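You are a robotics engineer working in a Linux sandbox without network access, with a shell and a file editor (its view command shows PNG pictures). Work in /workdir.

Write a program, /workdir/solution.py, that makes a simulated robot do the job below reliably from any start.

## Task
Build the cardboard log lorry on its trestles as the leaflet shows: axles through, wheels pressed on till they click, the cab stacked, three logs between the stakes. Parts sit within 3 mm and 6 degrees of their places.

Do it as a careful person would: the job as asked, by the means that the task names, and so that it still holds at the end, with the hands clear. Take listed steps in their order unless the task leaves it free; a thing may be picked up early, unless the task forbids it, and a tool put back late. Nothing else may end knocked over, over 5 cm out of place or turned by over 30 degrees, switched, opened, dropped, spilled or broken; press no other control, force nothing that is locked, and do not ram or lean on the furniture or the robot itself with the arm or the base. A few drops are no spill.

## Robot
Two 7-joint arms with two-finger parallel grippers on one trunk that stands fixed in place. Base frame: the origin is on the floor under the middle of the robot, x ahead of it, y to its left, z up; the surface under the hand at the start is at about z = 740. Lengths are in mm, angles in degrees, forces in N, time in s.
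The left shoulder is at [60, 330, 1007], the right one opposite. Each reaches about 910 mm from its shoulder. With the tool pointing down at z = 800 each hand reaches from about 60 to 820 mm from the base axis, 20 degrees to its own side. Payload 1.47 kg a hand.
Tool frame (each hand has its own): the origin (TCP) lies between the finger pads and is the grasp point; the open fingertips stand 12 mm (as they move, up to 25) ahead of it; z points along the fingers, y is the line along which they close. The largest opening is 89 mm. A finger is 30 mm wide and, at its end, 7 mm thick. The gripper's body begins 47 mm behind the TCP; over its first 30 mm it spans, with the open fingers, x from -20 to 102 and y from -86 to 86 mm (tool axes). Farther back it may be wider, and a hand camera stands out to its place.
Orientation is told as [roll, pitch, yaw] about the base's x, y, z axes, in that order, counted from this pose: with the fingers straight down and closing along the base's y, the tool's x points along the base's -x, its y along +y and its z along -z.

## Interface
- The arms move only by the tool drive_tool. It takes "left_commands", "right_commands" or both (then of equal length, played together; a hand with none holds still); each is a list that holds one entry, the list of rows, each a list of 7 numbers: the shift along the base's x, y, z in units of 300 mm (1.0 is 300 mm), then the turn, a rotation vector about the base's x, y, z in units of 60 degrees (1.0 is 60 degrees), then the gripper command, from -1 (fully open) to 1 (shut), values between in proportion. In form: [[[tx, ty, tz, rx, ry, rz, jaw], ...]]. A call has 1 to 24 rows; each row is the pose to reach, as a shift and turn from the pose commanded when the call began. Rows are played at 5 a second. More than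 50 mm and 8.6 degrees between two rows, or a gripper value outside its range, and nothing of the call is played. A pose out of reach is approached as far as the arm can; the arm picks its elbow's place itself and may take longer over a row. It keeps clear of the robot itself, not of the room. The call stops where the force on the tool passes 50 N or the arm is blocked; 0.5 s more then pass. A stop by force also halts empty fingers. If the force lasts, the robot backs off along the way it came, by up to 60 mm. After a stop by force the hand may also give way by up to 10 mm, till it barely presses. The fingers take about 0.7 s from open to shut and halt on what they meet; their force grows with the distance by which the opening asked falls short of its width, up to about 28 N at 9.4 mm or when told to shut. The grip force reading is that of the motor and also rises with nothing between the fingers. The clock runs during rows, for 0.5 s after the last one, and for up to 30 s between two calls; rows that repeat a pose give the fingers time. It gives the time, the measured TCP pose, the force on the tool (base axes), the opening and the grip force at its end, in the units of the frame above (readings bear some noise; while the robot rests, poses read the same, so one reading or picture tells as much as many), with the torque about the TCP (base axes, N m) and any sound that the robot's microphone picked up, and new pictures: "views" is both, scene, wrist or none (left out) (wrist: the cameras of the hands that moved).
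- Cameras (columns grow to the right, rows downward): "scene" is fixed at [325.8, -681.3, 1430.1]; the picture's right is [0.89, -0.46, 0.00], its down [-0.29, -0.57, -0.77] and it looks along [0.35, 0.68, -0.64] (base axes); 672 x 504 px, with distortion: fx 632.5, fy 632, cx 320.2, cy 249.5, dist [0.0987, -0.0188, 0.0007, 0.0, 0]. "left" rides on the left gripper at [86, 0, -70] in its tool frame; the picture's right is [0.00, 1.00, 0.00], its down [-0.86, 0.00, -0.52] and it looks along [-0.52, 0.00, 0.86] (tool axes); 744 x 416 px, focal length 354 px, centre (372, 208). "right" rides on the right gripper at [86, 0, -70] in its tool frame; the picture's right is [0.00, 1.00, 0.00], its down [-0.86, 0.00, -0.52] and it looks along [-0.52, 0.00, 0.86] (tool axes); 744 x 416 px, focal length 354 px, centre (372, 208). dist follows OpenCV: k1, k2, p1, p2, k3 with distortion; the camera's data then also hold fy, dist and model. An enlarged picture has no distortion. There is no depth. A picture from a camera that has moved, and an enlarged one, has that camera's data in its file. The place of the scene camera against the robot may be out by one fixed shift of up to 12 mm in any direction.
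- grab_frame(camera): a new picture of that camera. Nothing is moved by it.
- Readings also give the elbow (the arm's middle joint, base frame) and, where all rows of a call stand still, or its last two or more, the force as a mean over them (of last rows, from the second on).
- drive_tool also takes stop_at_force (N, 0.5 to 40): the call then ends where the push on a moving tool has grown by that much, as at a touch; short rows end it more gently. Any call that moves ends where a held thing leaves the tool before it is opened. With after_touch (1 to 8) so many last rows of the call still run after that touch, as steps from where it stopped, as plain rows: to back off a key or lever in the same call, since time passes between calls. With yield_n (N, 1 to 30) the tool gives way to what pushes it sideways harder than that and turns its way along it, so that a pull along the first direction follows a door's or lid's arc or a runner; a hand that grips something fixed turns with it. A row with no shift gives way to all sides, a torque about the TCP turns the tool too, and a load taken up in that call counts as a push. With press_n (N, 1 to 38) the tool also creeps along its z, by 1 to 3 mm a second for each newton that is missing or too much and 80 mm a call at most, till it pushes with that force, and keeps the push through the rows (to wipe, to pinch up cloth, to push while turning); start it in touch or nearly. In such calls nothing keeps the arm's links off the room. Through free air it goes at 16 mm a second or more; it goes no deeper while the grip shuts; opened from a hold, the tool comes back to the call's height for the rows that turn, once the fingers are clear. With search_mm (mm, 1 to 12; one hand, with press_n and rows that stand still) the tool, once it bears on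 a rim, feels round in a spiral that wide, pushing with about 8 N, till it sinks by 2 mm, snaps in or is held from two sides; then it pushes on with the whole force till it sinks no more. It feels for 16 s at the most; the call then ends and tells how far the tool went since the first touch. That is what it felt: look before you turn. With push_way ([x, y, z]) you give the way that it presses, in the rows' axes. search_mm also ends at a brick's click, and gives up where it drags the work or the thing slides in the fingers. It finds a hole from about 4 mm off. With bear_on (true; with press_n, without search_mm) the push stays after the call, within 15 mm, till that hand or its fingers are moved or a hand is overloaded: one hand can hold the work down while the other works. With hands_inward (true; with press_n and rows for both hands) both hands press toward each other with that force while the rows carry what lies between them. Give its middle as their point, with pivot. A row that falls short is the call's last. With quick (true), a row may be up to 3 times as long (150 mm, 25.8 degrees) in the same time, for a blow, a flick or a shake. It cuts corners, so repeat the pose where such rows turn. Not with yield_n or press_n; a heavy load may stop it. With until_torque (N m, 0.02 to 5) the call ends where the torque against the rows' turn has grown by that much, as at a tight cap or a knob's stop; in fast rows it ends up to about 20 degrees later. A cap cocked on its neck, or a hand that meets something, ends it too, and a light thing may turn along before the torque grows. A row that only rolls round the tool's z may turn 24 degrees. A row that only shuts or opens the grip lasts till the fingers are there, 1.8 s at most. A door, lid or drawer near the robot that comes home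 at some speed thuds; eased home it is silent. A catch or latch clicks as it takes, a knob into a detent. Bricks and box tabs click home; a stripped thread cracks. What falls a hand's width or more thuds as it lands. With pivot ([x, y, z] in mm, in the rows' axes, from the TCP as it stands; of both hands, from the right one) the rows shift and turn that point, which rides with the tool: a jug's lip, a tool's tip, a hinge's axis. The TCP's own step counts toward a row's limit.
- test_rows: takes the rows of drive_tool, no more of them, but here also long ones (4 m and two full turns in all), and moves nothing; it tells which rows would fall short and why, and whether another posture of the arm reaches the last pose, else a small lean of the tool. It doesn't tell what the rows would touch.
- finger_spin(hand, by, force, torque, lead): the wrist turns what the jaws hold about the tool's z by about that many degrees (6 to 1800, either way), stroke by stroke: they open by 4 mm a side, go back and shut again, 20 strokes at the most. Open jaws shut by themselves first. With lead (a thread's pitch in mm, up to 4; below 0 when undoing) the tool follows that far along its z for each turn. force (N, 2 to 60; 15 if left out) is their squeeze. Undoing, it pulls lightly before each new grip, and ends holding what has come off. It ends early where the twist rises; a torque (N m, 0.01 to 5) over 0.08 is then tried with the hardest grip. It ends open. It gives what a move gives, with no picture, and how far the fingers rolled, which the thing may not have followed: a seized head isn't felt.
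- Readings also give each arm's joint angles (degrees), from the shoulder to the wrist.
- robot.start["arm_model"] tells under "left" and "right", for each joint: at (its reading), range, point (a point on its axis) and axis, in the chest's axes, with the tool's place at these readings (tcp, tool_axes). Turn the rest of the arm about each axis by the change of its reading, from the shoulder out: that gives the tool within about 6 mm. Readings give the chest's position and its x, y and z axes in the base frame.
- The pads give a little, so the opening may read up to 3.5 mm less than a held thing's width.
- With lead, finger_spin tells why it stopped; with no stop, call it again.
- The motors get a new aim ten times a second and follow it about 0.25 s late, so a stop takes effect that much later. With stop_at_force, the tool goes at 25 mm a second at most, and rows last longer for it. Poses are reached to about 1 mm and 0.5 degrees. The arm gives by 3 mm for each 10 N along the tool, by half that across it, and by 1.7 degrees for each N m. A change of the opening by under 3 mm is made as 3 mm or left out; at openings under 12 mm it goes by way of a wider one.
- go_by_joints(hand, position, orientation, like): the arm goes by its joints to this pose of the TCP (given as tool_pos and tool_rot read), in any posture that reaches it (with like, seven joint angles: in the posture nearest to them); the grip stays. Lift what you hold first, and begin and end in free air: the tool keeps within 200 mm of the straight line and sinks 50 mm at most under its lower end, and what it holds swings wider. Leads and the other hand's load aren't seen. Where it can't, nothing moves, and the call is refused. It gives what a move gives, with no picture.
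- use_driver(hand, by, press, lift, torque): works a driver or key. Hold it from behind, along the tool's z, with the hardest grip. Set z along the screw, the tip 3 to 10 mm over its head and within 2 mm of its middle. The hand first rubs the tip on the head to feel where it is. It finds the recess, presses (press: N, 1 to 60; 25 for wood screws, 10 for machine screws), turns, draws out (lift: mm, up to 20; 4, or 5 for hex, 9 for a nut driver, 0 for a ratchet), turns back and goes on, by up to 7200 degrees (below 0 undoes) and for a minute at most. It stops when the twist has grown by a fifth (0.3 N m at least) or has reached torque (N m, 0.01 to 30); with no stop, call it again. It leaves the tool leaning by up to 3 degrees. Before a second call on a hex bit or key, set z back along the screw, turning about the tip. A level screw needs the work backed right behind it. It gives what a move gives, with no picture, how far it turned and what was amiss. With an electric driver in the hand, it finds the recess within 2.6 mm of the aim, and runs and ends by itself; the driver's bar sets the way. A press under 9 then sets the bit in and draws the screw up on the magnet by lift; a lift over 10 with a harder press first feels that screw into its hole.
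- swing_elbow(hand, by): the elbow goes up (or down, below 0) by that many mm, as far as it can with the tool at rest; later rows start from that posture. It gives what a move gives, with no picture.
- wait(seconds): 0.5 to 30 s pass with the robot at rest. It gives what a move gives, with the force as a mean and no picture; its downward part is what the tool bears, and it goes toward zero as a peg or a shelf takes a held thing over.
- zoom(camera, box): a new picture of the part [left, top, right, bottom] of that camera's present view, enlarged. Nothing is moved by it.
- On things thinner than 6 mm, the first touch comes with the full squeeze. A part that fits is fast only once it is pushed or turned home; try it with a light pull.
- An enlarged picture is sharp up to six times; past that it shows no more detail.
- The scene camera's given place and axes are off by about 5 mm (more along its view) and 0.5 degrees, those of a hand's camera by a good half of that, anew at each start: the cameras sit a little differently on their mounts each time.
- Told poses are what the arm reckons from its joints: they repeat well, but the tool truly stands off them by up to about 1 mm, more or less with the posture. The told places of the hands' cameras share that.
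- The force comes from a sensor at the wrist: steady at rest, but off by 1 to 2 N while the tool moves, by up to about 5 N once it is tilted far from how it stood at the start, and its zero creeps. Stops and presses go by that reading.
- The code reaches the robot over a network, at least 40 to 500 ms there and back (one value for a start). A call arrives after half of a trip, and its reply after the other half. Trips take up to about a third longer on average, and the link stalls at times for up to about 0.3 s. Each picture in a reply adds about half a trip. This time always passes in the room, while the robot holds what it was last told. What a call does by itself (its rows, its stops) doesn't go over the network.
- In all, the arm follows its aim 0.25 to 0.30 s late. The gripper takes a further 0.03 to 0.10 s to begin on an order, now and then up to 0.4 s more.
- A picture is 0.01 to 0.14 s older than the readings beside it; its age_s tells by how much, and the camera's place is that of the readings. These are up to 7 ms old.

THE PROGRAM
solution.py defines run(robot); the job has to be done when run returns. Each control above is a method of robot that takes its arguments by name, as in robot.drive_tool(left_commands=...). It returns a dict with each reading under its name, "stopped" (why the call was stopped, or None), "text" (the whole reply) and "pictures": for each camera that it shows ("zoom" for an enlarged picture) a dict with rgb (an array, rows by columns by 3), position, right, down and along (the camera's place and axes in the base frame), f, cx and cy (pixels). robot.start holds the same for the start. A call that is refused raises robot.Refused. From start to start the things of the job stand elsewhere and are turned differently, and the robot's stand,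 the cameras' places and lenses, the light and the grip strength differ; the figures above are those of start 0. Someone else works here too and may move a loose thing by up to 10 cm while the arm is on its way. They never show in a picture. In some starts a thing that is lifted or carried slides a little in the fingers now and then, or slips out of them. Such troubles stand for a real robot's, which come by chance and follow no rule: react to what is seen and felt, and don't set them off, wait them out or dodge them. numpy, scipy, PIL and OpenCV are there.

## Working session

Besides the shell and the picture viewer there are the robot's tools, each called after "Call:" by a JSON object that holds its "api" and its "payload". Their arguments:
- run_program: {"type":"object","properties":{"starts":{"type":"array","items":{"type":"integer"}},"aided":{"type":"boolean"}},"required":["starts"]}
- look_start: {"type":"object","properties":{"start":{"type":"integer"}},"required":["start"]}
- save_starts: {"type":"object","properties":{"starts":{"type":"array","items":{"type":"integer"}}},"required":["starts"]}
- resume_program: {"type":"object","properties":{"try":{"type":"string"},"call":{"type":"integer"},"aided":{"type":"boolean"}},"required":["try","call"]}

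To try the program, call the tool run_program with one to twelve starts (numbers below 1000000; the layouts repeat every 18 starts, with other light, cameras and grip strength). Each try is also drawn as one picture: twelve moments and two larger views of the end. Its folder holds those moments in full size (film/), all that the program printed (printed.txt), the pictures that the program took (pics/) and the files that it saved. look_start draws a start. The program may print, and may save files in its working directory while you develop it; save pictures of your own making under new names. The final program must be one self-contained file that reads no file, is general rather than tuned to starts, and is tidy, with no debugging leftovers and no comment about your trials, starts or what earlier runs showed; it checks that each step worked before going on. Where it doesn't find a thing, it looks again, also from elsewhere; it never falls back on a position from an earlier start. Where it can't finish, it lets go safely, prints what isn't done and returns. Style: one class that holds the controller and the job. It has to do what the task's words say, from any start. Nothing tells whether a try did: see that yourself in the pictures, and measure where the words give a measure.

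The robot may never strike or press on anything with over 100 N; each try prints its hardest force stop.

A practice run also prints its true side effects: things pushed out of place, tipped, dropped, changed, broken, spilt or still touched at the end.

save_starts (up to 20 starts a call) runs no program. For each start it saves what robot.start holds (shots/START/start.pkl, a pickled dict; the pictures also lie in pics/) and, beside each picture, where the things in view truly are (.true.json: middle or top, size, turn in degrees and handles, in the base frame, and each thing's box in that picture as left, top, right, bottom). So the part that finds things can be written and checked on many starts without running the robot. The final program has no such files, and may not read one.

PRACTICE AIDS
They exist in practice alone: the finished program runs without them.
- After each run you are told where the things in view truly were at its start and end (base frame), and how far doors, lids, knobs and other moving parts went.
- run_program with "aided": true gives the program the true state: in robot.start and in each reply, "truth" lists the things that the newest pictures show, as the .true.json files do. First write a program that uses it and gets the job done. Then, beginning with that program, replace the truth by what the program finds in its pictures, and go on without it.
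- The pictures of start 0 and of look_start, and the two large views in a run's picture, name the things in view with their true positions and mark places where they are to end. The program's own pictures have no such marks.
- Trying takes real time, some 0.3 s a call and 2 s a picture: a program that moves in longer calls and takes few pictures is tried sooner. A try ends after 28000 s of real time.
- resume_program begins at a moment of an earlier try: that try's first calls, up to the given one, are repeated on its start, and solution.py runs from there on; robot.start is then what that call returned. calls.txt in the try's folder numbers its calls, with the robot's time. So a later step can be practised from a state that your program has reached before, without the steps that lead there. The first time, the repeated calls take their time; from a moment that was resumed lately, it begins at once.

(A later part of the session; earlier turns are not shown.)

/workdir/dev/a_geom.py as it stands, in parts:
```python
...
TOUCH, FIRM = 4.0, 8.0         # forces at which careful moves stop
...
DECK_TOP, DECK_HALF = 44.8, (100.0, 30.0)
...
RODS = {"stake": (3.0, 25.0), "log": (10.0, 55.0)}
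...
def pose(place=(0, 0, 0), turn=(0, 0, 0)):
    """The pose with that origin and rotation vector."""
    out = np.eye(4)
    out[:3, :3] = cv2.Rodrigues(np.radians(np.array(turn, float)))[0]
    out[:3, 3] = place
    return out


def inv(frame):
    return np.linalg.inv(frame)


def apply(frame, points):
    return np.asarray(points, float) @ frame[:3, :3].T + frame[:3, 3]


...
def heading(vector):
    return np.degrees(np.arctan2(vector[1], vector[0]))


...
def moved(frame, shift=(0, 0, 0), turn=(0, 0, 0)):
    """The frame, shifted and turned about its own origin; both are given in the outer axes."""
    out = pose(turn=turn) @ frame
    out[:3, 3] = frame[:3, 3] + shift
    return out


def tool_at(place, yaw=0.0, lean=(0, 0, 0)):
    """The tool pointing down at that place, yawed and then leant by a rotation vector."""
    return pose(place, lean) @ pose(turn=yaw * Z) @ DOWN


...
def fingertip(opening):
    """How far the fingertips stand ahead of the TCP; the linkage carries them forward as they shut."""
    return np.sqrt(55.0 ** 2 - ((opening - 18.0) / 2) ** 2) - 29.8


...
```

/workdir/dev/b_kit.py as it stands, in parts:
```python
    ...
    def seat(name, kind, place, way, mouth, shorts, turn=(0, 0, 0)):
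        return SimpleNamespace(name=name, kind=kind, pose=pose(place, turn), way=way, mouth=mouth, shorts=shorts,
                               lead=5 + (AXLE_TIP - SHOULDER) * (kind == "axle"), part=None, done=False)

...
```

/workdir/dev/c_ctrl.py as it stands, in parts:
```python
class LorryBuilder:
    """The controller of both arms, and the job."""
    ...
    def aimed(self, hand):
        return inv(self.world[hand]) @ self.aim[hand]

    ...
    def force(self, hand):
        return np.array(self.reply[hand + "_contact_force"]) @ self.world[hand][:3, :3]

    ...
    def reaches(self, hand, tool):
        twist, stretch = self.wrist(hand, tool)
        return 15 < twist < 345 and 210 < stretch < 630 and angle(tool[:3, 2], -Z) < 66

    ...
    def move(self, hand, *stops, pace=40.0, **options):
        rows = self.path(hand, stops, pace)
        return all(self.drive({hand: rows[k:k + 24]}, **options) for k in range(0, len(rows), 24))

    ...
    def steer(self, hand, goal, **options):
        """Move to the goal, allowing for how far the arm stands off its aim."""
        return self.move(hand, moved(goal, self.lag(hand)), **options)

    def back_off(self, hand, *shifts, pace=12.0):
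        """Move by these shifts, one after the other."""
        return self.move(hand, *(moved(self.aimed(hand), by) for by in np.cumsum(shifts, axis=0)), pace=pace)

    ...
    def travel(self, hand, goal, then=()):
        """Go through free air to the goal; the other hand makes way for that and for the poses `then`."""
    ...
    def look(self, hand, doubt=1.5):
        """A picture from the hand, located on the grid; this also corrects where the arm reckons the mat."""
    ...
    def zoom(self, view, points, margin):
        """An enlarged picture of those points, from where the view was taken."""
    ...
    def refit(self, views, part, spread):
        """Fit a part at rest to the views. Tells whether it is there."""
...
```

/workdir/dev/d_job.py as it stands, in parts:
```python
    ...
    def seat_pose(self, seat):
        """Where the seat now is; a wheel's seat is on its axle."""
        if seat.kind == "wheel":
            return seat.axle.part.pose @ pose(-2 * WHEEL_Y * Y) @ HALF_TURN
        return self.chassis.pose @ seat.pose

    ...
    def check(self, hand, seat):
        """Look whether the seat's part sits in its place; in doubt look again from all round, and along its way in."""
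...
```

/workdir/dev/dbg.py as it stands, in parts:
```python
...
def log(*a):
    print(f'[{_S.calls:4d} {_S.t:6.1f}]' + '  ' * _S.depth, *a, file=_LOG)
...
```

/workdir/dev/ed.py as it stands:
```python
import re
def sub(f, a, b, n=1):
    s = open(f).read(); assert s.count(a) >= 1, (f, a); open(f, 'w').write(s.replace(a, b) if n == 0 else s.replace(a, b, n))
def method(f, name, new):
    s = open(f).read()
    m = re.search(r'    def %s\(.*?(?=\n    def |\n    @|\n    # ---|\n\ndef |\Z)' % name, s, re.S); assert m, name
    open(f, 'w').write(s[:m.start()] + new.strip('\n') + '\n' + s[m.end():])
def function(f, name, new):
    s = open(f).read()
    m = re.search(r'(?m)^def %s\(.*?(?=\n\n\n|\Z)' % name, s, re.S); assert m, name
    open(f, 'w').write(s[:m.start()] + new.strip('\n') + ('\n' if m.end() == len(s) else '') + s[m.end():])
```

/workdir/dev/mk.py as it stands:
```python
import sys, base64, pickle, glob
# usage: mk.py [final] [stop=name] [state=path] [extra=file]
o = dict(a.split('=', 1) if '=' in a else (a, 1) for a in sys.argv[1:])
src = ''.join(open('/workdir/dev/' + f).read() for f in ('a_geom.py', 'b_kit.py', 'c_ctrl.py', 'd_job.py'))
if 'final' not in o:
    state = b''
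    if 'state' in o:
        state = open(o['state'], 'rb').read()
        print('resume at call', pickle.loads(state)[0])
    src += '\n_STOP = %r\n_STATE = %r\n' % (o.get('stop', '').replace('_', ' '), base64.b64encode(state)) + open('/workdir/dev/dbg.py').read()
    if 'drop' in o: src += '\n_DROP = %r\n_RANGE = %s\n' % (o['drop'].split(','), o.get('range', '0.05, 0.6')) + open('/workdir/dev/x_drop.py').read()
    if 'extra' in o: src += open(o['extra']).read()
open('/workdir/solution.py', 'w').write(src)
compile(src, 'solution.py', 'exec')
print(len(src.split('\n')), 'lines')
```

```bash
cd /workdir; grep -a -A60 "offset log" runs/030_start59/log.txt | grep -a -B3 -A28 "roll_log [lr]" | sed 's/  */ /g; s/ j [-0-9 ]*//' | cut -c1-170 | tail -75
```

```text
[ 404 673.6] >L1 [-72.35 234.72 58.06] y180 l0 err [-0.4 0.19 0.7 ] F [-0.5 0.1 0. ] w 29.1 g 0.1
[ 405 675.5] >L5 [-72.39 234.55 33.66] y180 l0 err [-0.49 -0.35 0.28] F [-0.4 0.2 0.2] w 28.8 g 0.1.0 
[ 406 676.7] >L1 [-71.89 234.45 34.15] y180 l0 err [ 0.01 -0.45 0.78] F [-0.4 0.2 0.3] w 19.2 g 8.0
[ 407 678.6] >L5 [-72.26 234.62 52.06] y180 l0 err [-0.36 -0.27 0.68] F [-0.2 0.2 0. ] w 19.2 g 7.8.0 
[ 407 678.6] = pick True cpu 0.4
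[ 407 678.6] insert left log 2
[ 408 682.6] >L11 [ 62.67 19.5 123.15] y180 l30 err [-0.35 -0.65 0.4 ] F [-0.5 -0. 0.1] w 19.2 g 8.0
[ 408 682.6] vantage right log [ 63.1 9.8 104.8] list2 [ -90.7 -310. 199.9] [] list0
[ 408 682.6] = vantage [ 63.2 -99.9 190.6] cpu 0.1
[ 409 688.4] >R24 [ 51.4 -116.66 192.15] y104 l22 err [ 0.07 -0.61 0.85] F [-0.6 0.1 -0.1] w 88.8 g 0.0
[ 410 690.4] >R2 [ 64.07 -100.93 191.76] y90 l24 err [ 0.91 -1.02 1.19] F [-0.4 0.1 -0.3] w 88.8 g 0.0
[ 410 690.4] measure left
[ 413 690.4] fit#9 held log at [ 61.69 9.75 105.23] d [-1.08 -0.04 0.63] r [ 0.05 -0.27 0.04] q 0.91 n 99 0.4s
[ 413 690.4] fit#10 chassis at [25.03 -0.05 -0.17] d [-0.13 0.1 -0.17] r [ 0.1 0.02 -0.03] q 0.91 n 183
[ 413 690.4] = measure list2 cpu 1.0
--
[ 427 707.1] fit#14 log at [63.54 9.37 55.04] d [ 0.41 -0.47 0.46] r [-0. -0.06 0.2 ] q 0.93 n 64
[ 427 707.1] offset log [-0.47 -0.41 0.46] 0.78 mm 0.2 deg
[ 427 707.1] = check True cpu 0.6
[ 427 707.1] roll_log left log 2
[ 427 707.1] = roll_log False cpu 0.0
[ 427 707.1] ==== INSTALL log 3
[ 427 707.1] pick log[-72.1 300. 13. ] plan(left 3.9 w20 room 9.2 pick y180 l0 put y180 l20)
[ 428 712.4] >L8 [-72.73 299.74 77.72] y-180 l0 err [-0.55 -0.31 0.72] F [-0.5 0.1 -0.1] w 44.0 g 0.1
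[ 430 712.4] fit#15 log at [-72.23 300.16 13.06] d [-0.1 0.12 0.06] r [-0. -0. 0.01] q 0.98 n 65
[ 431 715.1] >L1 [-72.12 300.01 58.07] y-180 l0 err [-0.38 -0.46 0.54] F [-0.2 -0.1 0. ] w 28.8 g 0.1
[ 432 717.0] >L5 [-71.45 300.26 34.37] y-180 l0 err [ 0.45 -0.36 0.66] F [-0.1 -0.1 0.2] w 28.8 g 0.1.0 
[ 433 718.2] >L1 [-71.55 299.96 34.57] y-180 l0 err [ 0.35 -0.66 0.86] F [ 0. -0.1 0.2] w 19.5 g 7.8
[ 434 720.0] >L5 [-71.92 300.62 52.68] y-180 l0 err [-0.02 0.01 0.96] F [-0. 0.1 -0.1] w 19.5 g 8.2.0 
[ 434 720.0] = pick True cpu 0.4
[ 434 720.0] insert left log 3
[ 435 724.2] >L13 [ 63.64 6.94 125.08] y180 l20 err [-0.35 0.16 0.48] F [-0.4 -0.1 -0.5] w 19.5 g 8.3
[ 435 724.2] vantage right log [ 63.1 -0.5 104.6] list2 [ 64.2 -100.9 190.7] [] list0
[ 435 724.2] = vantage [ 25.7 -103.6 190.4] cpu 0.1
[ 436 725.7] >R3 [ 24.9 -103.87 189.36] y70 l24 err [-0.76 -0.26 -1.01] F [ 0. -0.2 -0.1] w 88.8 g 0.1
[ 436 725.7] measure left
[ 439 725.7] fit#16 held log at [ 62.93 -0.74 105.43] d [ 0.53 -0.06 0.73] r [ 0.08 -0.2 0.16] q 0.95 n 103 0.4s
[ 439 725.7] fit#17 chassis at [25. -0.07 -0.13] d [-0. 0.03 -0.13] r [0.06 0.04 0.04] q 0.90 n 156
[ 439 725.7] = measure list2 cpu 1.0
[ 439 725.7] slide_in left [63.4 7.1 96.5] [ 0. -0. 1.] 16.90 5.00
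[ 440 729.5] >L1 [ 63.52 6.65 122.72] y180 l20 err [-0.01 -0.24 0.84] F [-0.1 -0.1 0.2] w 19.2 g 8.5.0 
[ 441 730.5] >L1 [ 63.72 6.85 118.92] y180 l20 err [ 0.34 -0.44 0.4 ] F [-0.2 0.2 -0.1] w 19.2 g 8.8.0 
[ 442 731.5] >L1 [ 63.62 6.65 115.72] y180 l20 err [ 0.41 -0.74 -0.02] F [-0.2 -0.1 -0.1] w 19.2 g 8.6.0 
[ 443 733.8] >L7 [ 63.12 7.35 107.82] y180 l20 err [-0. -0.18 -0.13] F [-0.3 0.1 0. ] w 19.2 g 8.5.0 
[ 444 735.2] >L3 [63.11 7.35 96.22] y180 l20 err [ 0. -0.19 0.17] F [-0.1 -0.4 0.1] w 19.2 g 8.9.0 
[ 444 735.2] = slide_in True cpu 0.0
[ 444 735.2] sits_firm left [63.4 7.1 96.5]
[ 444 735.2] measure left
--
[ 453 741.0] fit#21 log at [62.76 -1.47 71.46] d [-0.31 -0.96 -0.34] r [0. 0.05 0.05] q 0.85 n 92
[ 453 741.0] offset log [-0.96 0.31 -0.34] 1.06 mm 0.1 deg
[ 453 741.0] = check True cpu 0.7
[ 453 741.0] roll_log left log 3
[ 453 741.0] = roll_log False cpu 0.0
[ 453 741.0] park left
[ 454 747.4] >L14 [-90.79 309.97 200.56] y80 l0 err [-0.79 -0.03 0.56] F [0.1 0.2 0.5] w 22.7 g 0.1
[ 454 747.4] park right
[ 455 753.1] >R24 [ -70.98 -274.23 197.73] y-116 l4 err [-0.88 0.15 -0.66] F [-0.5 0.1 -0.9] w 88.8 g 0.1
[ 456 754.9] >R5 [ -90.81 -310.07 199.02] y-80 l0 err [-0.81 -0.07 -0.98] F [-1. 0.2 -0.7] w 88.8 g 0.0
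[ 456 754.9] END cpu 14
[ 456 754.9] front axle [-36.7 39.78 23.77]
[ 456 754.9] rear axle [87.29 38.95 23.65]
[ 456 754.9] front wheel [-37.24 -39.41 23.73]
[ 456 754.9] rear wheel [ 86.76 -40.25 23.61]
[ 456 754.9] bonnet [-26.72 0.14 44.62]
[ 456 754.9] window [-26.38 0.23 66.74]
[ 456 754.9] roof [-26.83 -0.12 86.59]
[ 456 754.9] stake 1 [29.6 23.66 59.03]
[ 456 754.9] stake 2 [97.66 23.13 58.96]
[ 456 754.9] stake 3 [ 29.24 -24.18 58.98]
[ 456 754.9] stake 4 [ 97.31 -24.19 58.81]
[ 456 754.9] log 1 [ 63.23 -12.06 54.92]
[ 456 754.9] log 2 [63.53 9.32 55.17]
[ 456 754.9] log 3 [62.76 -1.47 71.46]
[ 456 754.9] chassis [25. -0.22 -0.06] [ 0.03 0.05 -0.39] world [639.19 -5.42 747.33] [639.12 -4.78 747.78]
```

```bash
cd /workdir/dev && cat > x_roll.py <<'EOF'

_sec = LorryBuilder.secure
def _secure(self, hand, seat):
    out = _sec(self, hand, seat)
    if seat.name == 'log 2':
        for y in (8.4, 11.0, 9.0, 10.5):
            seat.pose[1, 3] = y
            log('TARGET', y)
            out = _sec(self, hand, seat)
    return out
LorryBuilder.secure = _secure
EOF
python mk.py state=../runs/029_start59/state_log_2.pkl extra=x_roll.py
```

```text
resume at call 393
1927 lines
```

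Call:
{"api": "resume_program", "payload": {"try": "029_start59", "call": 393}}

```text
start 59: the program ran to its end; ended at 784 s after 90 calls; force stops 0; side effects: none; picture: runs/031_start59/film.png
truly, at the start (base frame, mm): wheel axle middle [659.0, 197.0, 770.0], turned -92.0 degrees; wheel axle middle [734.0, 197.0, 770.0], turned -92.0 degrees; bonnet middle [757.0, -247.0, 759.0], turned -132.0 degrees; window block middle [500.0, -246.0, 758.0], turned 41.0 degrees; cab roof middle [569.0, -275.0, 760.0], turned -90.0 degrees; stake middle [587.0, -130.0, 773.0], turned -90.0 degrees; stake middle [587.0, -174.0, 773.0], turned -90.0 degrees; stake middle [543.0, -130.0, 773.0], turned -90.0 degrees; stake middle [543.0, -174.0, 773.0], turned -90.0 degrees; log middle [567.0, 295.0, 761.0], turned -90.0 degrees; log middle [567.0, 230.0, 761.0], turned -90.0 degrees; log middle [567.0, 165.0, 761.0], turned -90.0 degrees; wheel middle [659.0, -164.0, 770.0], turned 105.0 degrees; wheel middle [734.0, -164.0, 770.0], turned 105.0 degrees; lorry chassis middle [664.0, -5.0, 803.0], turned -90.0 degrees; lorry board middle [639.0, -5.0, 763.0], turned -90.0 degrees
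truly, at the end (base frame, mm): wheel axle middle [726.0, -7.0, 771.0], turned 180.0 degrees; wheel axle middle [602.0, -5.0, 771.0], turned 180.0 degrees; bonnet middle [600.0, -5.0, 804.0], turned -91.0 degrees; window block middle [613.0, -5.0, 825.0], turned 89.0 degrees; cab roof middle [612.0, -6.0, 839.0], turned -90.0 degrees; stake middle [668.0, 19.0, 807.0], turned -58.0 degrees; stake middle [668.0, -31.0, 807.0], turned -81.0 degrees; stake middle [737.0, 18.0, 807.0], turned -110.0 degrees; stake middle [736.0, -31.0, 807.0], turned -81.0 degrees; log middle [702.0, -6.0, 819.0], turned -91.0 degrees; log middle [702.0, 5.0, 803.0], turned -91.0 degrees; log middle [702.0, -18.0, 803.0], turned -90.0 degrees; wheel middle [602.0, -44.0, 771.0], turned 180.0 degrees; wheel middle [726.0, -46.0, 771.0], turned 180.0 degrees; lorry chassis middle [664.0, -6.0, 803.0], turned -90.0 degrees; lorry board middle [639.0, -5.0, 763.0], turned -90.0 degrees
The lorry is built.
```

```bash
cd /workdir && awk '/= insert True/{f=1} /INSTALL log 3/{f=0} f' runs/031_start59/log.txt | grep -av "fit#\|check" | sed 's/  */ /g; s/ j [-0-9 ]*//; s/ y-*180 l0//; s/ w 0.0 g.*//' | cut -c1-150 | head -70
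```

```text
[ 416 681.6] = insert True cpu 3.3
[ 420 681.6] offset log [0.02 0.24 0.52] 0.58 mm 0.1 deg
[ 420 681.6] roll_log left log 2
[ 420 681.6] = roll_log False cpu 0.0
[ 420 681.6] TARGET 8.4
[ 424 681.6] offset log [1.96 0.15 0.48] 2.02 mm 0.1 deg
[ 424 681.6] roll_log left log 2
[ 424 681.6] park right
[ 425 693.5] >R24 [ -78.46 -294.09 199.14] y-94 l2 err [-0.26 -0.26 -0.13] F [-0.5 -0. -0.5] w 88.8 g 0.0
[ 426 694.9] >R2 [ -90.64 -310.41 199.53] y-80 l0 err [-0.64 -0.41 -0.47] F [-0.5 -0.1 -0.8] w 88.8 g 0.1
[ 427 697.0] >L5 [ 62.65 11.92 124.67] y180 l2 err [-0.36 1.02 0.1 ] F [-0.4 0.1 0.1]
[ 428 698.9] >L1 [ 60.75 12.42 125.07] y180 l1 err [-2.26 1.52 0.51] F [-0.2 -0.1 0.2]
[ 429 699.9] >L7 [ 60.55 12.32 124.67] err [-2.46 1.42 31.11] F [-0.3 0.2 -0.1]
[ 430 704.5] >L18 [63.19 10.71 89.07] err [-2.27 1.24 30.11] F [-0.1 0.2 0.1]
[ 431 705.6] >L1 [63.19 10.51 89.27] err [-2.09 0.86 29.92] F [-0.1 0.2 0.1]
[ 432 706.6] >L1 [62.79 11.21 89.37] err [-2.3 1.18 30.42] F [-0.3 0.2 0.1]
[ 433 707.6] >L1 [63.49 10.31 89.07] err [-1.81 0.6 31.22] F [-0.3 0.1 0.2]
[ 434 708.7] >L1 [62.29 11.21 88.57] y180 l1 err [-2.53 0.92 32.13] F [ 0.4 -0.3 1.9]
[ 435 710.5] >L5 [61.99 7.91 88.67] err [-2.8 1.54 32.23] F [-1. 0.1 2.9]
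[ 436 712.2] >L4 [ 61.03 8.92 113.97] y180 l1 err [-3.76 2.55 18.54] F [-0.2 0. 0. ]
[ 436 712.2] = roll_log True cpu 0.2
[ 439 712.2] offset log [1.5 0.67 0.27] 1.67 mm 0.1 deg
[ 439 712.2] TARGET 11.0
[ 442 712.2] offset log [-1.11 1.08 0.27] 1.57 mm 0.1 deg
[ 442 712.2] roll_log left log 2
[ 443 717.4] >L3 [ 59.24 8.19 127.35] y180 l1 err [-2.87 -0.71 2.72] F [-0.1 0.1 0. ]
[ 444 718.6] >L1 [ 59.14 9.59 125.25] y180 l1 err [-2.97 0.69 0.62] F [-0.4 0.4 -0.6]
[ 444 718.6] park right
[ 445 719.9] >R1 [ -89.38 -310.2 199.78] y-80 l0 err [ 0.62 -0.2 -0.22] F [-0.6 -0. -0.3] w 88.8 g 0.0
[ 445 719.9] park left
[ 446 723.6] >L14 [-90.3 309.18 200.14] y80 l0 err [-0.3 -0.82 0.14] F [-0.4 0.3 -0.2]
[ 447 728.1] >L14 [ 60.33 14.19 126.86] y178 l0 err [-1.78 5.29 2.23] F [-0.1 0.1 0.5]
[ 447 728.1] = roll_log False cpu 0.3
[ 447 728.1] TARGET 9.0
[ 450 728.1] offset log [0.8 0.95 0.04] 1.25 mm 0.3 deg
[ 450 728.1] roll_log left log 2
[ 450 728.1] = roll_log False cpu 0.0
[ 450 728.1] TARGET 10.5
[ 453 728.1] offset log [-0.54 0.73 0.04] 0.91 mm 0.4 deg
[ 453 728.1] roll_log left log 2
[ 453 728.1] = roll_log False cpu 0.0
[ 476 770.5] = insert True cpu 3.1
[ 480 770.5] offset log [-0.14 0.7 -0.58] 0.92 mm 0.3 deg
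[ 480 770.5] roll_log left log 3
[ 480 770.5] = roll_log False cpu 0.0
[ 480 770.5] park left
[ 481 776.8] >L14 [-90.27 309.99 198.5 ] y80 l0 err [-0.27 -0.01 -1.5 ] F [-0.5 -0.2 -0.3] w 22.7 g 0.0
[ 481 776.8] park right
[ 482 782.5] >R24 [ -78.94 -300.28 202.56] y-95 l2 err [-0.72 -0.15 0.39] F [-0.6 0.1 -0.6] w 88.8 g 0.0
[ 483 783.9] >R2 [ -90.42 -310. 200.54] y-80 l0 err [-0.42 0. 0.54] F [-0.4 -0. -0.1] w 88.8 g 0.0
[ 483 783.9] END cpu 12
[ 483 783.9] front axle [-36.6 39.78 23.59]
[ 483 783.9] rear axle [87.4 38.97 23.67]
[ 483 783.9] front wheel [-37.12 -39.42 23.51]
[ 483 783.9] rear wheel [ 86.88 -40.23 23.59]
[ 483 783.9] bonnet [-26.64 0.12 44.44]
[ 483 783.9] window [-26.33 0.21 66.55]
[ 483 783.9] roof [-26.81 -0.16 86.41]
[ 483 783.9] stake 1 [29.65 23.65 58.95]
[ 483 783.9] stake 2 [97.71 23.13 58.98]
[ 483 783.9] stake 3 [ 29.3 -24.19 58.87]
[ 483 783.9] stake 4 [ 97.37 -24.19 58.81]
[ 483 783.9] log 1 [ 62.97 -12.2 54.83]
[ 483 783.9] log 2 [62.45 9.46 54.71]
[ 483 783.9] log 3 [62.41 -0.66 71.18]
[ 483 783.9] chassis [25.15 -0.2 -0.16] [ 0.06 -0.04 -0.37] world [639.68 -5.68 747.89] [639.15 -4.49 747.98]
```

```bash
cd /workdir && grep -a "^\[ 4\(0[0-9]\|1[0-6]\|2[5-9]\|3[0-6]\|4[3-7]\) " runs/031_start59/log.txt | grep -a ">L" | sed 's/  */ /g' | cut -c1-330; sed -n 425,436p runs/031_start59/calls.txt | cut -c1-300
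```

```text
[ 400 657.8] >L1 [-72.28 235.27 33.76] y180 l0 err [0.04 0.45 0.28] F [-0.4 0.1 0.1] w 19.5 g 5.7 j 36 27 -25 -2 
[ 401 659.6] >L5 [-72.15 234.44 52.46] y180 l0 err [ 0.17 -0.38 0.97] F [-0.4 -0.1 -0.4] w 19.5 g 5.8 j 36 25 -26 -0 8.0 
[ 402 663.5] >L11 [ 62.79 19.9 123.38] y180 l30 err [-0.24 -0.17 0.72] F [-0.5 -0.3 0.1] w 19.2 g 5.9 j 25 50 -12 -2 
[ 407 669.8] >L1 [ 63.65 19.91 119.1 ] y180 l30 err [-0.29 -0.57 -0.04] F [-0.7 -0. 0.4] w 19.2 g 5.9 j 25 50 -11 -2 4.0 
[ 408 670.9] >L1 [ 63.55 20.01 117.1 ] y180 l30 err [-0.36 -0.67 0.51] F [-0.4 -0.2 0.2] w 19.2 g 6.1 j 25 50 -11 -2 4.0 
[ 409 671.9] >L1 [ 63.74 20.91 113.8 ] y180 l30 err [-0.2 0.17 0.48] F [-0.3 -0. 0.1] w 19.2 g 6.4 j 25 50 -11 -2 4.0 
[ 410 674.2] >L7 [ 64.13 20.41 106.1 ] y180 l30 err [ 0.22 -0.07 0.86] F [-0.5 0.1 0.1] w 19.2 g 5.6 j 25 51 -11 -3 8.0 
[ 411 676.4] >L7 [63.99 20.4 81.4 ] y180 l30 err [ 0.03 -0.1 0.16] F [-0.6 -0.1 0.1] w 19.2 g 5.7 j 25 53 -10 -4 8.0 
[ 415 679.8] >L1 [63.87 20.47 82.13] y179 l30 err [ 0.03 -0.1 0.46] F [-0.6 0.1 0.1] w 22.7 g 0.1 j 25 53 -10 -4 
[ 416 681.6] >L5 [ 64.13 20.47 123.93] y180 l30 err [ 0.38 -0.06 0.26] F [-0.2 0. 0.2] w 22.7 g 0.0 j 24 50 -11 -1 
[ 427 697.0] >L5 [ 62.65 11.92 124.67] y180 l2 err [-0.36 1.02 0.1 ] F [-0.4 0.1 0.1] w 0.0 g 22.7 j 30 72 -20 22 
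[ 428 698.9] >L1 [ 60.75 12.42 125.07] y180 l1 err [-2.26 1.52 0.51] F [-0.2 -0.1 0.2] w 0.0 g 22.4 j 31 71 -21 23 
[ 429 699.9] >L7 [ 60.55 12.32 124.67] y180 l0 err [-2.46 1.42 31.11] F [-0.3 0.2 -0.1] w 0.0 g 22.4 j 31 71 -21 23 4.0 
[ 430 704.5] >L18 [63.19 10.71 89.07] y180 l0 err [-2.27 1.24 30.11] F [-0.1 0.2 0.1] w 0.0 g 22.4 j 32 69 -19 22 4.0 
[ 431 705.6] >L1 [63.19 10.51 89.27] y180 l0 err [-2.09 0.86 29.92] F [-0.1 0.2 0.1] w 0.0 g 22.8 j 32 69 -19 22 4.0 
[ 432 706.6] >L1 [62.79 11.21 89.37] y180 l0 err [-2.3 1.18 30.42] F [-0.3 0.2 0.1] w 0.0 g 22.5 j 32 69 -19 22 4.0 
[ 433 707.6] >L1 [63.49 10.31 89.07] y180 l0 err [-1.81 0.6 31.22] F [-0.3 0.1 0.2] w 0.0 g 22.5 j 32 69 -19 22 4.0 
[ 434 708.7] >L1 [62.29 11.21 88.57] y180 l1 err [-2.53 0.92 32.13] F [ 0.4 -0.3 1.9] w 0.0 g 21.9 j 33 68 -19 22 4.0 
[ 435 710.5] >L5 [61.99 7.91 88.67] y180 l0 err [-2.8 1.54 32.23] F [-1. 0.1 2.9] w 0.0 g 22.3 j 32 70 -19 22 
[ 436 712.2] >L4 [ 61.03 8.92 113.97] y180 l1 err [-3.76 2.55 18.54] F [-0.2 0. 0. ] w 0.0 g 22.5 j 29 74 -15 24 
[ 443 717.4] >L3 [ 59.24 8.19 127.35] y180 l1 err [-2.87 -0.71 2.72] F [-0.1 0.1 0. ] w 0.0 g 22.8 j 30 69 -14 24 
[ 444 718.6] >L1 [ 59.14 9.59 125.25] y180 l1 err [-2.97 0.69 0.62] F [-0.4 0.4 -0.6] w 0.0 g 22.5 j 30 69 -14 24 
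[ 446 723.6] >L14 [-90.3 309.18 200.14] y80 l0 err [-0.3 -0.82 0.14] F [-0.4 0.3 -0.2] w 0.0 g 23.2 j 13 5 -10 -98 
[ 447 728.1] >L14 [ 60.33 14.19 126.86] y178 l0 err [-1.78 5.29 2.23] F [-0.1 0.1 0.5] w 0.0 g 22.3 j 29 70 -14 22 
425 693.5 s drive_tool
426 694.9 s drive_tool
427 697.0 s drive_tool
428 698.9 s drive_tool
429 699.9 s drive_tool
430 704.5 s drive_tool
431 705.6 s drive_tool
432 706.6 s drive_tool
433 707.6 s drive_tool
434 708.7 s drive_tool
435 710.5 s drive_tool
436 712.2 s drive_tool
```

```bash
cd /workdir/dev && cat > e29.py <<'EOF'
from ed import *
method('d_job.py', 'roll_log', '''
    def roll_log(self, hand, seat):
        """Roll a log that lies on the deck beside its place there, under the shut fingers. Tells whether it had to."""
        goal, place, radius = self.seat_pose(seat), seat.part.pose[:3, 3], RODS["log"][0]
        aside, away = apply(inv(goal), place)[0], goal[:3, 1] * np.sign(goal[0, 1])
        tool = tool_at(place + radius * Z, heading(-away), 20 * np.cross(away, Z)) @ pose((15, 0, -fingertip(0)))
        if abs(aside) < 1 or place[2] > DECK_TOP + radius + 2 or not self.reaches(hand, tool):
            return False
        self.gap[hand] = 0
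        if not self.travel(hand, moved(tool, 35 * Z), [tool]):
            return False
        if self.steer(hand, moved(tool, 4 * Z), pace=5, stop_at_force=TOUCH):
            rest = self.force(hand)
            for height in np.arange(0, -3.1, -0.6):
                self.steer(hand, moved(tool, height * Z), pace=2, stop_at_force=TOUCH)
                if (self.force(hand) - rest)[2] > 0.8:                 # a log's top goes twice as far as its middle
                    self.move(hand, moved(self.aimed(hand), -2 * aside * goal[:3, 0]), pace=0.8)
                    break
        self.back_off(hand, 4 * Z, 35 * Z)
        return True
''')
EOF
python e29.py; python mk.py state=../runs/029_start59/state_log_2.pkl extra=x_roll.py
```

```text
resume at call 393
1925 lines
```

Call:
{"api": "resume_program", "payload": {"try": "029_start59", "call": 393}}

```text
start 59: the program ran to its end; ended at 900 s after 150 calls; force stops 0; side effects: none; picture: runs/032_start59/film.png
truly, at the start (base frame, mm): wheel axle middle [659.0, 197.0, 770.0], turned -92.0 degrees; wheel axle middle [734.0, 197.0, 770.0], turned -92.0 degrees; bonnet middle [757.0, -247.0, 759.0], turned -132.0 degrees; window block middle [500.0, -246.0, 758.0], turned 41.0 degrees; cab roof middle [569.0, -275.0, 760.0], turned -90.0 degrees; stake middle [587.0, -130.0, 773.0], turned -90.0 degrees; stake middle [587.0, -174.0, 773.0], turned -90.0 degrees; stake middle [543.0, -130.0, 773.0], turned -90.0 degrees; stake middle [543.0, -174.0, 773.0], turned -90.0 degrees; log middle [567.0, 295.0, 761.0], turned -90.0 degrees; log middle [567.0, 230.0, 761.0], turned -90.0 degrees; log middle [567.0, 165.0, 761.0], turned -90.0 degrees; wheel middle [659.0, -164.0,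 770.0], turned 105.0 degrees; wheel middle [734.0, -164.0, 770.0], turned 105.0 degrees; lorry chassis middle [664.0, -5.0, 803.0], turned -90.0 degrees; lorry board middle [639.0, -5.0, 763.0], turned -90.0 degrees
truly, at the end (base frame, mm): wheel axle middle [726.0, -7.0, 771.0], turned 179.0 degrees; wheel axle middle [602.0, -5.0, 771.0], turned 179.0 degrees; bonnet middle [600.0, -5.0, 804.0], turned -91.0 degrees; window block middle [613.0, -5.0, 825.0], turned 89.0 degrees; cab roof middle [612.0, -5.0, 839.0], turned -91.0 degrees; stake middle [669.0, 18.0, 807.0], turned -62.0 degrees; stake middle [668.0, -29.0, 807.0], turned -84.0 degrees; stake middle [737.0, 18.0, 807.0], turned -113.0 degrees; stake middle [736.0, -30.0, 807.0], turned -83.0 degrees; log middle [702.0, -6.0, 819.0], turned -90.0 degrees; log middle [702.0, 5.0, 802.0], turned -90.0 degrees; log middle [703.0, -17.0, 802.0], turned -90.0 degrees; wheel middle [602.0, -44.0, 771.0], turned 179.0 degrees; wheel middle [726.0, -46.0, 771.0], turned 179.0 degrees; lorry chassis middle [664.0, -6.0, 803.0], turned -91.0 degrees; lorry board middle [639.0, -5.0, 763.0], turned -90.0 degrees
The lorry is built.
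```

```bash
cd /workdir && awk '/= insert True/{f=1} /INSTALL log 3/{f=0} f' runs/032_start59/log.txt | grep -av "fit#\|check\|>R" | sed 's/  */ /g; s/ j [-0-9 ]*//; s/ y-*180 l20//; s/ w 0.0 g.*//; s/^\[[ 0-9.]*\]//' | cut -c1-120 | head -70
```

```text
 = insert True cpu 3.2
 offset log [-1.09 0.06 0.46] 1.19 mm 0.1 deg
 roll_log left log 2
 park right
 >L6 [ 68.74 8.43 128.62] err [-0.08 -0.27 0.42] F [-0.5 -0.2 0.2]
 >L7 [68.58 9.21 97.32] err [-0.32 0.25 0.55] F [-0.3 0.1 0.1]
 >L3 [69.37 8.8 92.82] err [0.22 0.35 0.17] F [-0.3 0. 0.2]
 >L1 [69.27 8.8 93.02] err [0.67 0.46 0.6 ] F [-0.3 0. 0.4]
 >L1 [68.27 8.5 92.62] err [0.12 0.27 1.22] F [ 0.1 -0.1 1.1]
 >L3 [68.27 10.5 92.62] err [0.1 0.08 1.22] F [ 0.91 -0.3 2.5 ]
 >L4 [ 68.35 11.13 130.72] err [0.18 0.71 0.32] F [-0.1 -0.2 -0.1]
 = roll_log True cpu 0.2
 offset log [-0.6 1.05 -0.01] 1.21 mm 0.5 deg
 TARGET 8.4
 offset log [ 1.22 1.03 -0.29] 1.62 mm 0.8 deg
 roll_log left log 2
 >L1 [ 67.55 8.82 128.09] err [-0.26 -0.3 0.37] F [-0.3 0.1 -0. ]
 >L7 [68.26 9.93 96.49] err [0.2 0.5 0.15] F [-0. -0. 0.1]
 >L2 [67.57 9.03 93.29] err [-0.04 0.41 0.72] F [-0.2 0.1 0.1]
 >L1 [67.97 8.63 92.89] err [ 0.12 -0.08 1.49] F [0.2 0.1 1.1]
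 >L4 [67.97 6.73 92.69] err [0.13 0.46 1.29] F [-1.1 0.7 2.7]
 >L4 [ 67.75 6.42 130.78] err [-0.09 0.15 0.39] F [-0.1 -0. -0. ]
 = roll_log True cpu 0.0
 offset log [ 0.43 0.96 -0.57] 1.20 mm 1.0 deg
 TARGET 11.0
 offset log [-2.1 0.8 -0.83] 2.40 mm 1.3 deg
 roll_log left log 2
 >L1 [ 67.47 8.6 127.3 ] err [-0.64 0.24 0.13] F [ 0. -0.2 -0.2]
 >L7 [68.69 8.31 96.31] err [-0.05 0.19 0.26] F [-0.1 0.1 -0.1]
 >L3 [68.4 8.11 93. ] err [ 0.23 -0.07 1.09] F [0. 0. 0.]
 >L1 [67.7 9.11 92.7 ] err [-0.18 0.68 2.22] F [ 1.2 -0.3 2.7]
 >L6 [67.69 13.21 92.61] err [-0.21 0.58 2.12] F [ 0.1 -0.1 3.4]
 >L4 [ 67.07 12.49 128.91] err [-0.83 -0.14 -0.58] F [ 0. 0. -0.3]
 = roll_log True cpu 0.0
 offset log [-1.84 0.88 -0.74] 2.17 mm 1.2 deg
 TARGET 9.0
 offset log [ 0.23 1.15 -0.82] 1.43 mm 1.4 deg
 roll_log left log 2
 = roll_log False cpu 0.0
 TARGET 10.5
 offset log [-1.27 0.85 -0.82] 1.73 mm 1.6 deg
 roll_log left log 2
 >L1 [ 67.45 9.52 126.85] err [-0.53 0.78 -0.34] F [-0. 0.1 0.1]
 >L7 [68.07 8.44 97.05] err [-0.44 0.48 0.53] F [-0.1 -0.1 0.1]
 >L3 [68.47 8.84 93.75] err [0.05 0.57 2.09] F [0.1 0.1 2.7]
 >L4 [68.37 10.84 93.35] err [-0.06 0.04 1.69] F [ 0.4 -0.2 2.6]
 >L4 [ 68.05 11.42 130.55] err [-0.39 0.62 -0.11] F [-0.1 -0. -0. ]
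 = roll_log True cpu 0.0
 offset log [-1.22 1.31 -0.81] 1.96 mm 1.6 deg
 = insert True cpu 2.9
 offset log [ 0.04 1.11 -0.13] 1.11 mm 0.3 deg
 roll_log left log 3
 = roll_log False cpu 0.0
 park left
 >L14 [-90.52 310.39 200.05] y80 l0 err [-0.52 0.39 0.05] F [-0. -0.1 -0.4] w 22.7 g 0.1
 park right
 END cpu 27
 front axle [-36.22 40.1 23.63]
 rear axle [87.78 38.75 23.74]
 front wheel [-37.08 -39.09 23.58]
 rear wheel [ 86.92 -40.44 23.69]
 bonnet [-26.43 0.41 44.5 ]
 window [-26.13 0.5 66.62]
 roof [-26.61 0.15 86.47]
 stake 1 [29.96 23.7 59.01]
 stake 2 [98.02 22.89 59.06]
 stake 3 [ 29.4 -24.14 58.95]
 stake 4 [ 97.47 -24.43 58.91]
 log 1 [ 63.13 -12.29 54.91]
 log 2 [62.12 8.69 53.94]
```

```bash
cd /workdir/dev && python - <<'EOF'
from ed import *
sub('d_job.py', "-2 * aside * goal[:3, 0]), pace=0.8)", "-2 * (aside + 1.5 * np.sign(aside)) * goal[:3, 0]), pace=1)")
sub('x_roll.py', "(8.4, 11.0, 9.0, 10.5)", "(8.0, 10.3, 8.0, 10.3)")
EOF
python mk.py state=../runs/029_start59/state_log_2.pkl extra=x_roll.py
```

```text
resume at call 393
1925 lines
```

Call:
{"api": "resume_program", "payload": {"try": "029_start59", "call": 393}}

```text
start 59: the program ran to its end; ended at 796 s after 103 calls; force stops 0; side effects: none; picture: runs/033_start59/film.png
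truly, at the start (base frame, mm): wheel axle middle [659.0, 197.0, 770.0], turned -92.0 degrees; wheel axle middle [734.0, 197.0, 770.0], turned -92.0 degrees; bonnet middle [757.0, -247.0, 759.0], turned -132.0 degrees; window block middle [500.0, -246.0, 758.0], turned 41.0 degrees; cab roof middle [569.0, -275.0, 760.0], turned -90.0 degrees; stake middle [587.0, -130.0, 773.0], turned -90.0 degrees; stake middle [587.0, -174.0, 773.0], turned -90.0 degrees; stake middle [543.0, -130.0, 773.0], turned -90.0 degrees; stake middle [543.0, -174.0, 773.0], turned -90.0 degrees; log middle [567.0, 295.0, 761.0], turned -90.0 degrees; log middle [567.0, 230.0, 761.0], turned -90.0 degrees; log middle [567.0, 165.0, 761.0], turned -90.0 degrees; wheel middle [659.0, -164.0, 770.0], turned 105.0 degrees; wheel middle [734.0, -164.0, 770.0], turned 105.0 degrees; lorry chassis middle [664.0, -5.0, 803.0], turned -90.0 degrees; lorry board middle [639.0, -5.0, 763.0], turned -90.0 degrees
truly, at the end (base frame, mm): wheel axle middle [726.0, -6.0, 771.0], turned -180.0 degrees; wheel axle middle [602.0, -5.0, 771.0], turned -180.0 degrees; bonnet middle [600.0, -5.0, 804.0], turned -90.0 degrees; window block middle [612.0, -5.0, 825.0], turned 90.0 degrees; cab roof middle [612.0, -6.0, 839.0], turned -90.0 degrees; stake middle [668.0, 19.0, 807.0], turned -60.0 degrees; stake middle [668.0, -30.0, 807.0], turned -80.0 degrees; stake middle [736.0, 20.0, 807.0], turned -115.0 degrees; stake middle [736.0, -30.0, 807.0], turned -80.0 degrees; log middle [702.0, -5.0, 819.0], turned -90.0 degrees; log middle [701.0, 6.0, 803.0], turned -90.0 degrees; log middle [702.0, -17.0, 803.0], turned -90.0 degrees; wheel middle [602.0, -44.0, 771.0], turned -180.0 degrees; wheel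 middle [726.0, -45.0, 771.0], turned -180.0 degrees; lorry chassis middle [664.0, -5.0, 803.0], turned -90.0 degrees; lorry board middle [639.0, -5.0, 763.0], turned -90.0 degrees
The lorry is built.
```

```bash
cd /workdir && awk '/= insert True/{f=1} /INSTALL log 3/{f=0} f' runs/033_start59/log.txt | grep -av "fit#\|check\|>R\|roll_log" | sed 's/  */ /g; s/ j [-0-9 ]*//; s/ y-*180 l20//; s/ w 0.0 g.*//; s/^\[[ 0-9.]*\]//; s/err \[[^]]*\]//' | cut -c1-120 | head -48
```

```text
 = insert True cpu 3.4
 offset log [-2.08 0.07 0.38] 2.12 mm 0.1 deg
 park right
 >L5 [ 69.04 7.49 128.54]  F [-0. 0.1 -0.1]
 >L7 [68.55 8.27 97.24]  F [-0.2 -0. 0. ]
 >L3 [68.94 7.46 92.64]  F [-0.2 0.1 0.1]
 >L1 [68.94 7.46 92.74]  F [0. 0.1 0.2]
 >L1 [68.94 8.56 92.44]  F [0. 0.2 1. ]
 >L8 [68.63 15.66 92.34]  F [-0.49 -0.1 2.2 ]
 >L4 [ 68.75 15.49 130.74]  F [-0.1 0.4 -0.1]
 locate left True [-0.86 -0.44 1.23] [ 0. -0.28 -0.01]
 offset log [-2.16 1.23 0.47] 2.53 mm 0.1 deg
 TARGET 8.0
 offset log [0.2 1.31 0.48] 1.41 mm 0.1 deg
 TARGET 10.3
 offset log [-2.07 1.37 0.52] 2.53 mm 0.1 deg
 >L1 [ 67.58 7.82 128.24]  F [-0.2 0.3 -0. ]
 >L7 [67.33 8.1 97.74]  F [-0.1 0.3 0.2]
 >L3 [67.64 7.8 93.64]  F [-0. 0.2 0.2]
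 >L1 [67.64 7.8 93.84]  F [-0. 0.1 0.3]
 >L1 [67.34 7.7 93.14]  F [1. 0.2 2.5]
 >L8 [66.84 13.8 92.83]  F [ 0.2 -1.2 2.4]
 >L4 [ 67.08 14.52 130.83]  F [ 0. -0. -0.1]
 offset log [-1.58 1.53 0.38] 2.23 mm 0.3 deg
 TARGET 8.0
 offset log [0.62 1.86 0.32] 1.98 mm 0.4 deg
 TARGET 10.3
 offset log [-1.62 1.93 0.28] 2.54 mm 0.5 deg
 >L1 [ 67.04 9.66 128.59]  F [-0.1 -0.1 0.2]
 >L7 [66.14 8.7 97.09]  F [-0.1 -0.1 0.3]
 >L2 [67.14 8.7 93.59]  F [-0. 0.1 0. ]
 >L1 [67.14 8.5 92.29]  F [ 0.1 -0.1 0.4]
 >L1 [66.74 9.5 92.09]  F [ 0. -0. 0.4]
 >L1 [66.24 9.2 91.99]  F [ 1.1 -0.1 2.4]
 >L7 [65.93 14.3 92.2 ]  F [0.7 0.1 2.9]
 >L4 [ 65.93 14.96 130.5 ]  F [-0.1 -0. 0.1]
 offset log [-2.16 1.65 0.2 ] 2.72 mm 0.7 deg
 = insert True cpu 2.9
 offset log [-0.07 0.18 -0.64] 0.67 mm 0.1 deg
 park left
 >L14 [-91.07 309.91 199.05] y80 l0  F [-0.3 0.3 -0.2] w 23.2 g 0.1
 gbj None [2.4, 3.8, 0.6, 112.5, 0.1, 63.7, -96.7] [548.5, 303.9, 966.9]
 park right
 END cpu 13
 front axle [-37.29 39.71 23.65]
 rear axle [86.71 39.99 23.73]
 front wheel [-37.11 -39.49 23.6 ]
 rear wheel [ 86.89 -39.21 23.68]
```

```bash
cd /workdir/dev && cat > x_roll2.py <<'EOF'

_sec = LorryBuilder.secure
def _see(self, hand, seat, tag):
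    v = self.look(hand)
    z = self.zoom(v, apply(seat.part.pose, [(-32, -55, 0), (22, -55, 0), (0, -10, 14)]), 4)
    cv2.imwrite('roll_%s.jpg' % tag, z.rgb.clip(0, 255).astype(np.uint8)[..., ::-1])
    self.refit([v], seat.part, (2, 1, 0.2, 0.2, 1, 1))
    log('SEE', tag, seat.part.pose[:3, 3], self.force(hand))
def _secure(self, hand, seat):
    if seat.name != 'log 2': return _sec(self, hand, seat)
    self.check(hand, seat)
    goal, place, radius = self.seat_pose(seat), seat.part.pose[:3, 3], 10
    away = goal[:3, 1] * np.sign(goal[0, 1])
    side = 1 if place[1] < 9.5 else -1
    tool = tool_at(place + radius * Z, heading(-away), 20 * np.cross(away, Z)) @ pose((15, 0, -fingertip(0)))
    self.gap[hand] = 0
    self.travel(hand, moved(tool, 35 * Z), [tool])
    self.steer(hand, moved(tool, 3 * Z), pace=5, stop_at_force=TOUCH)
    _see(self, hand, seat, 'a')
    self.steer(hand, moved(tool, -1.2 * Z), pace=2)
    _see(self, hand, seat, 'b')
    for k in 'cde':
        self.move(hand, moved(self.aimed(hand), 2.4 * side * Y), pace=1)
        _see(self, hand, seat, k)
    self.back_off(hand, 4 * Z, pace=2)
    _see(self, hand, seat, 'f')
    self.reply = self.robot.wait(seconds=3)
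    _see(self, hand, seat, 'g')
    self.back_off(hand, 35 * Z)
    raise RuntimeError('x')
LorryBuilder.secure = _secure
EOF
python mk.py state=../runs/029_start59/state_log_2.pkl extra=x_roll2.py
```

```text
resume at call 393
1945 lines
```

Call:
{"api": "resume_program", "payload": {"try": "029_start59", "call": 393}}

```text
start 59: the program ran to its end; ended at 723 s after 55 calls; force stops 0; side effects: none; picture: runs/034_start59/film.png
truly, at the start (base frame, mm): wheel axle middle [659.0, 197.0, 770.0], turned -92.0 degrees; wheel axle middle [734.0, 197.0, 770.0], turned -92.0 degrees; bonnet middle [757.0, -247.0, 759.0], turned -132.0 degrees; window block middle [500.0, -246.0, 758.0], turned 41.0 degrees; cab roof middle [569.0, -275.0, 760.0], turned -90.0 degrees; stake middle [587.0, -130.0, 773.0], turned -90.0 degrees; stake middle [587.0, -174.0, 773.0], turned -90.0 degrees; stake middle [543.0, -130.0, 773.0], turned -90.0 degrees; stake middle [543.0, -174.0, 773.0], turned -90.0 degrees; log middle [567.0, 295.0, 761.0], turned -90.0 degrees; log middle [567.0, 230.0, 761.0], turned -90.0 degrees; log middle [567.0, 165.0, 761.0], turned -90.0 degrees; wheel middle [659.0, -164.0, 770.0], turned 105.0 degrees; wheel middle [734.0, -164.0, 770.0], turned 105.0 degrees; lorry chassis middle [664.0, -5.0, 803.0], turned -90.0 degrees; lorry board middle [639.0, -5.0, 763.0], turned -90.0 degrees
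truly, at the end (base frame, mm): wheel axle middle [726.0, -7.0, 771.0], turned 180.0 degrees; wheel axle middle [602.0, -5.0, 771.0], turned 180.0 degrees; stake middle [668.0, -31.0, 807.0], turned -82.0 degrees; stake middle [736.0, 17.0, 807.0], turned -110.0 degrees; stake middle [736.0, -31.0, 807.0], turned -82.0 degrees; log middle [567.0, 295.0, 761.0], turned -90.0 degrees; log middle [703.0, 3.0, 803.0], turned -90.0 degrees; log middle [703.0, -18.0, 803.0], turned -90.0 degrees; wheel middle [726.0, -46.0, 771.0], turned 180.0 degrees; lorry chassis middle [664.0, -6.0, 803.0], turned -90.0 degrees; lorry board middle [639.0, -5.0, 763.0], turned -90.0 degrees
Stopped: x
Not done: log 2, log 3
```

```bash
cd /workdir && awk '/= insert True/{f=1} /END cpu/{f=0} f' runs/034_start59/log.txt | grep -av "fit#\|check\|>R\|roll_log" | sed 's/  */ /g; s/ j [-0-9 ]*//; s/ y-*180 l20//; s/ w 0.0 g.*//; s/^\[[ 0-9.]*\]//; s/err \[[^]]*\]//' | cut -c1-120 | head -48; python - <<'EOF'
import cv2, numpy as np
ims=[cv2.resize(cv2.imread(f'/workdir/runs/034_start59/roll_{k}.jpg'),(558,312)) for k in 'abefg'[:4]]
cv2.imwrite('/workdir/dev/m.jpg', np.vstack([np.hstack(ims[:2]),np.hstack(ims[2:])]))
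EOF
```

```text
 = insert True cpu 3.2
 offset log [-0.47 -0.1 0.44] 0.65 mm 0.1 deg
 park right
 >L6 [ 68.35 9.16 128.44]  F [-0.3 -0.3 0.1]
 >L7 [69.08 9.22 96.24]  F [-0.1 0.1 0.2]
 SEE a [63.28 9.39 55.08] [-0.1 0.1 0.2]
 >L2 [69.46 9.69 92.54]  F [-0. 0.2 1. ]
 SEE b [63.49 8.63 55.07] [-0. 0.2 1. ]
 >L3 [69.49 11.36 92.62]  F [-0.7 -0.3 0.6]
 SEE c [63.46 8.64 55.06] [-0.7 -0.3 0.6]
 >L3 [69.24 13.56 92.75]  F [-0.2 -0.2 -0. ]
 SEE d [63.51 8.56 55.05] [-0.2 -0.2 -0. ]
 >L3 [69.8 16.27 92.56]  F [-0.3 -0. 0.3]
 SEE e [63.48 8.53 55.04] [-0.3 -0. 0.3]
 >L2 [69.78 16.3 96.1 ]  F [-0.2 -0. 0.2]
 SEE f [63.51 8.48 55.04] [-0.2 -0. 0.2]
 SEE g [63.51 8.46 55.04] [-0.1 0.1 0.2]
 >L3 [ 69.34 16.52 131.55]  F [ 0. -0.1 -0.2]
 park left
 >L14 [-90.45 309.78 200.63] y80 l0  F [ 0. -0.2 0.1]
 gbj None [2.7, 4.0, 0.2, 111.9, 0.0, 64.3, -97.1] [549.6, 304.6, 968.8]
 park right
```

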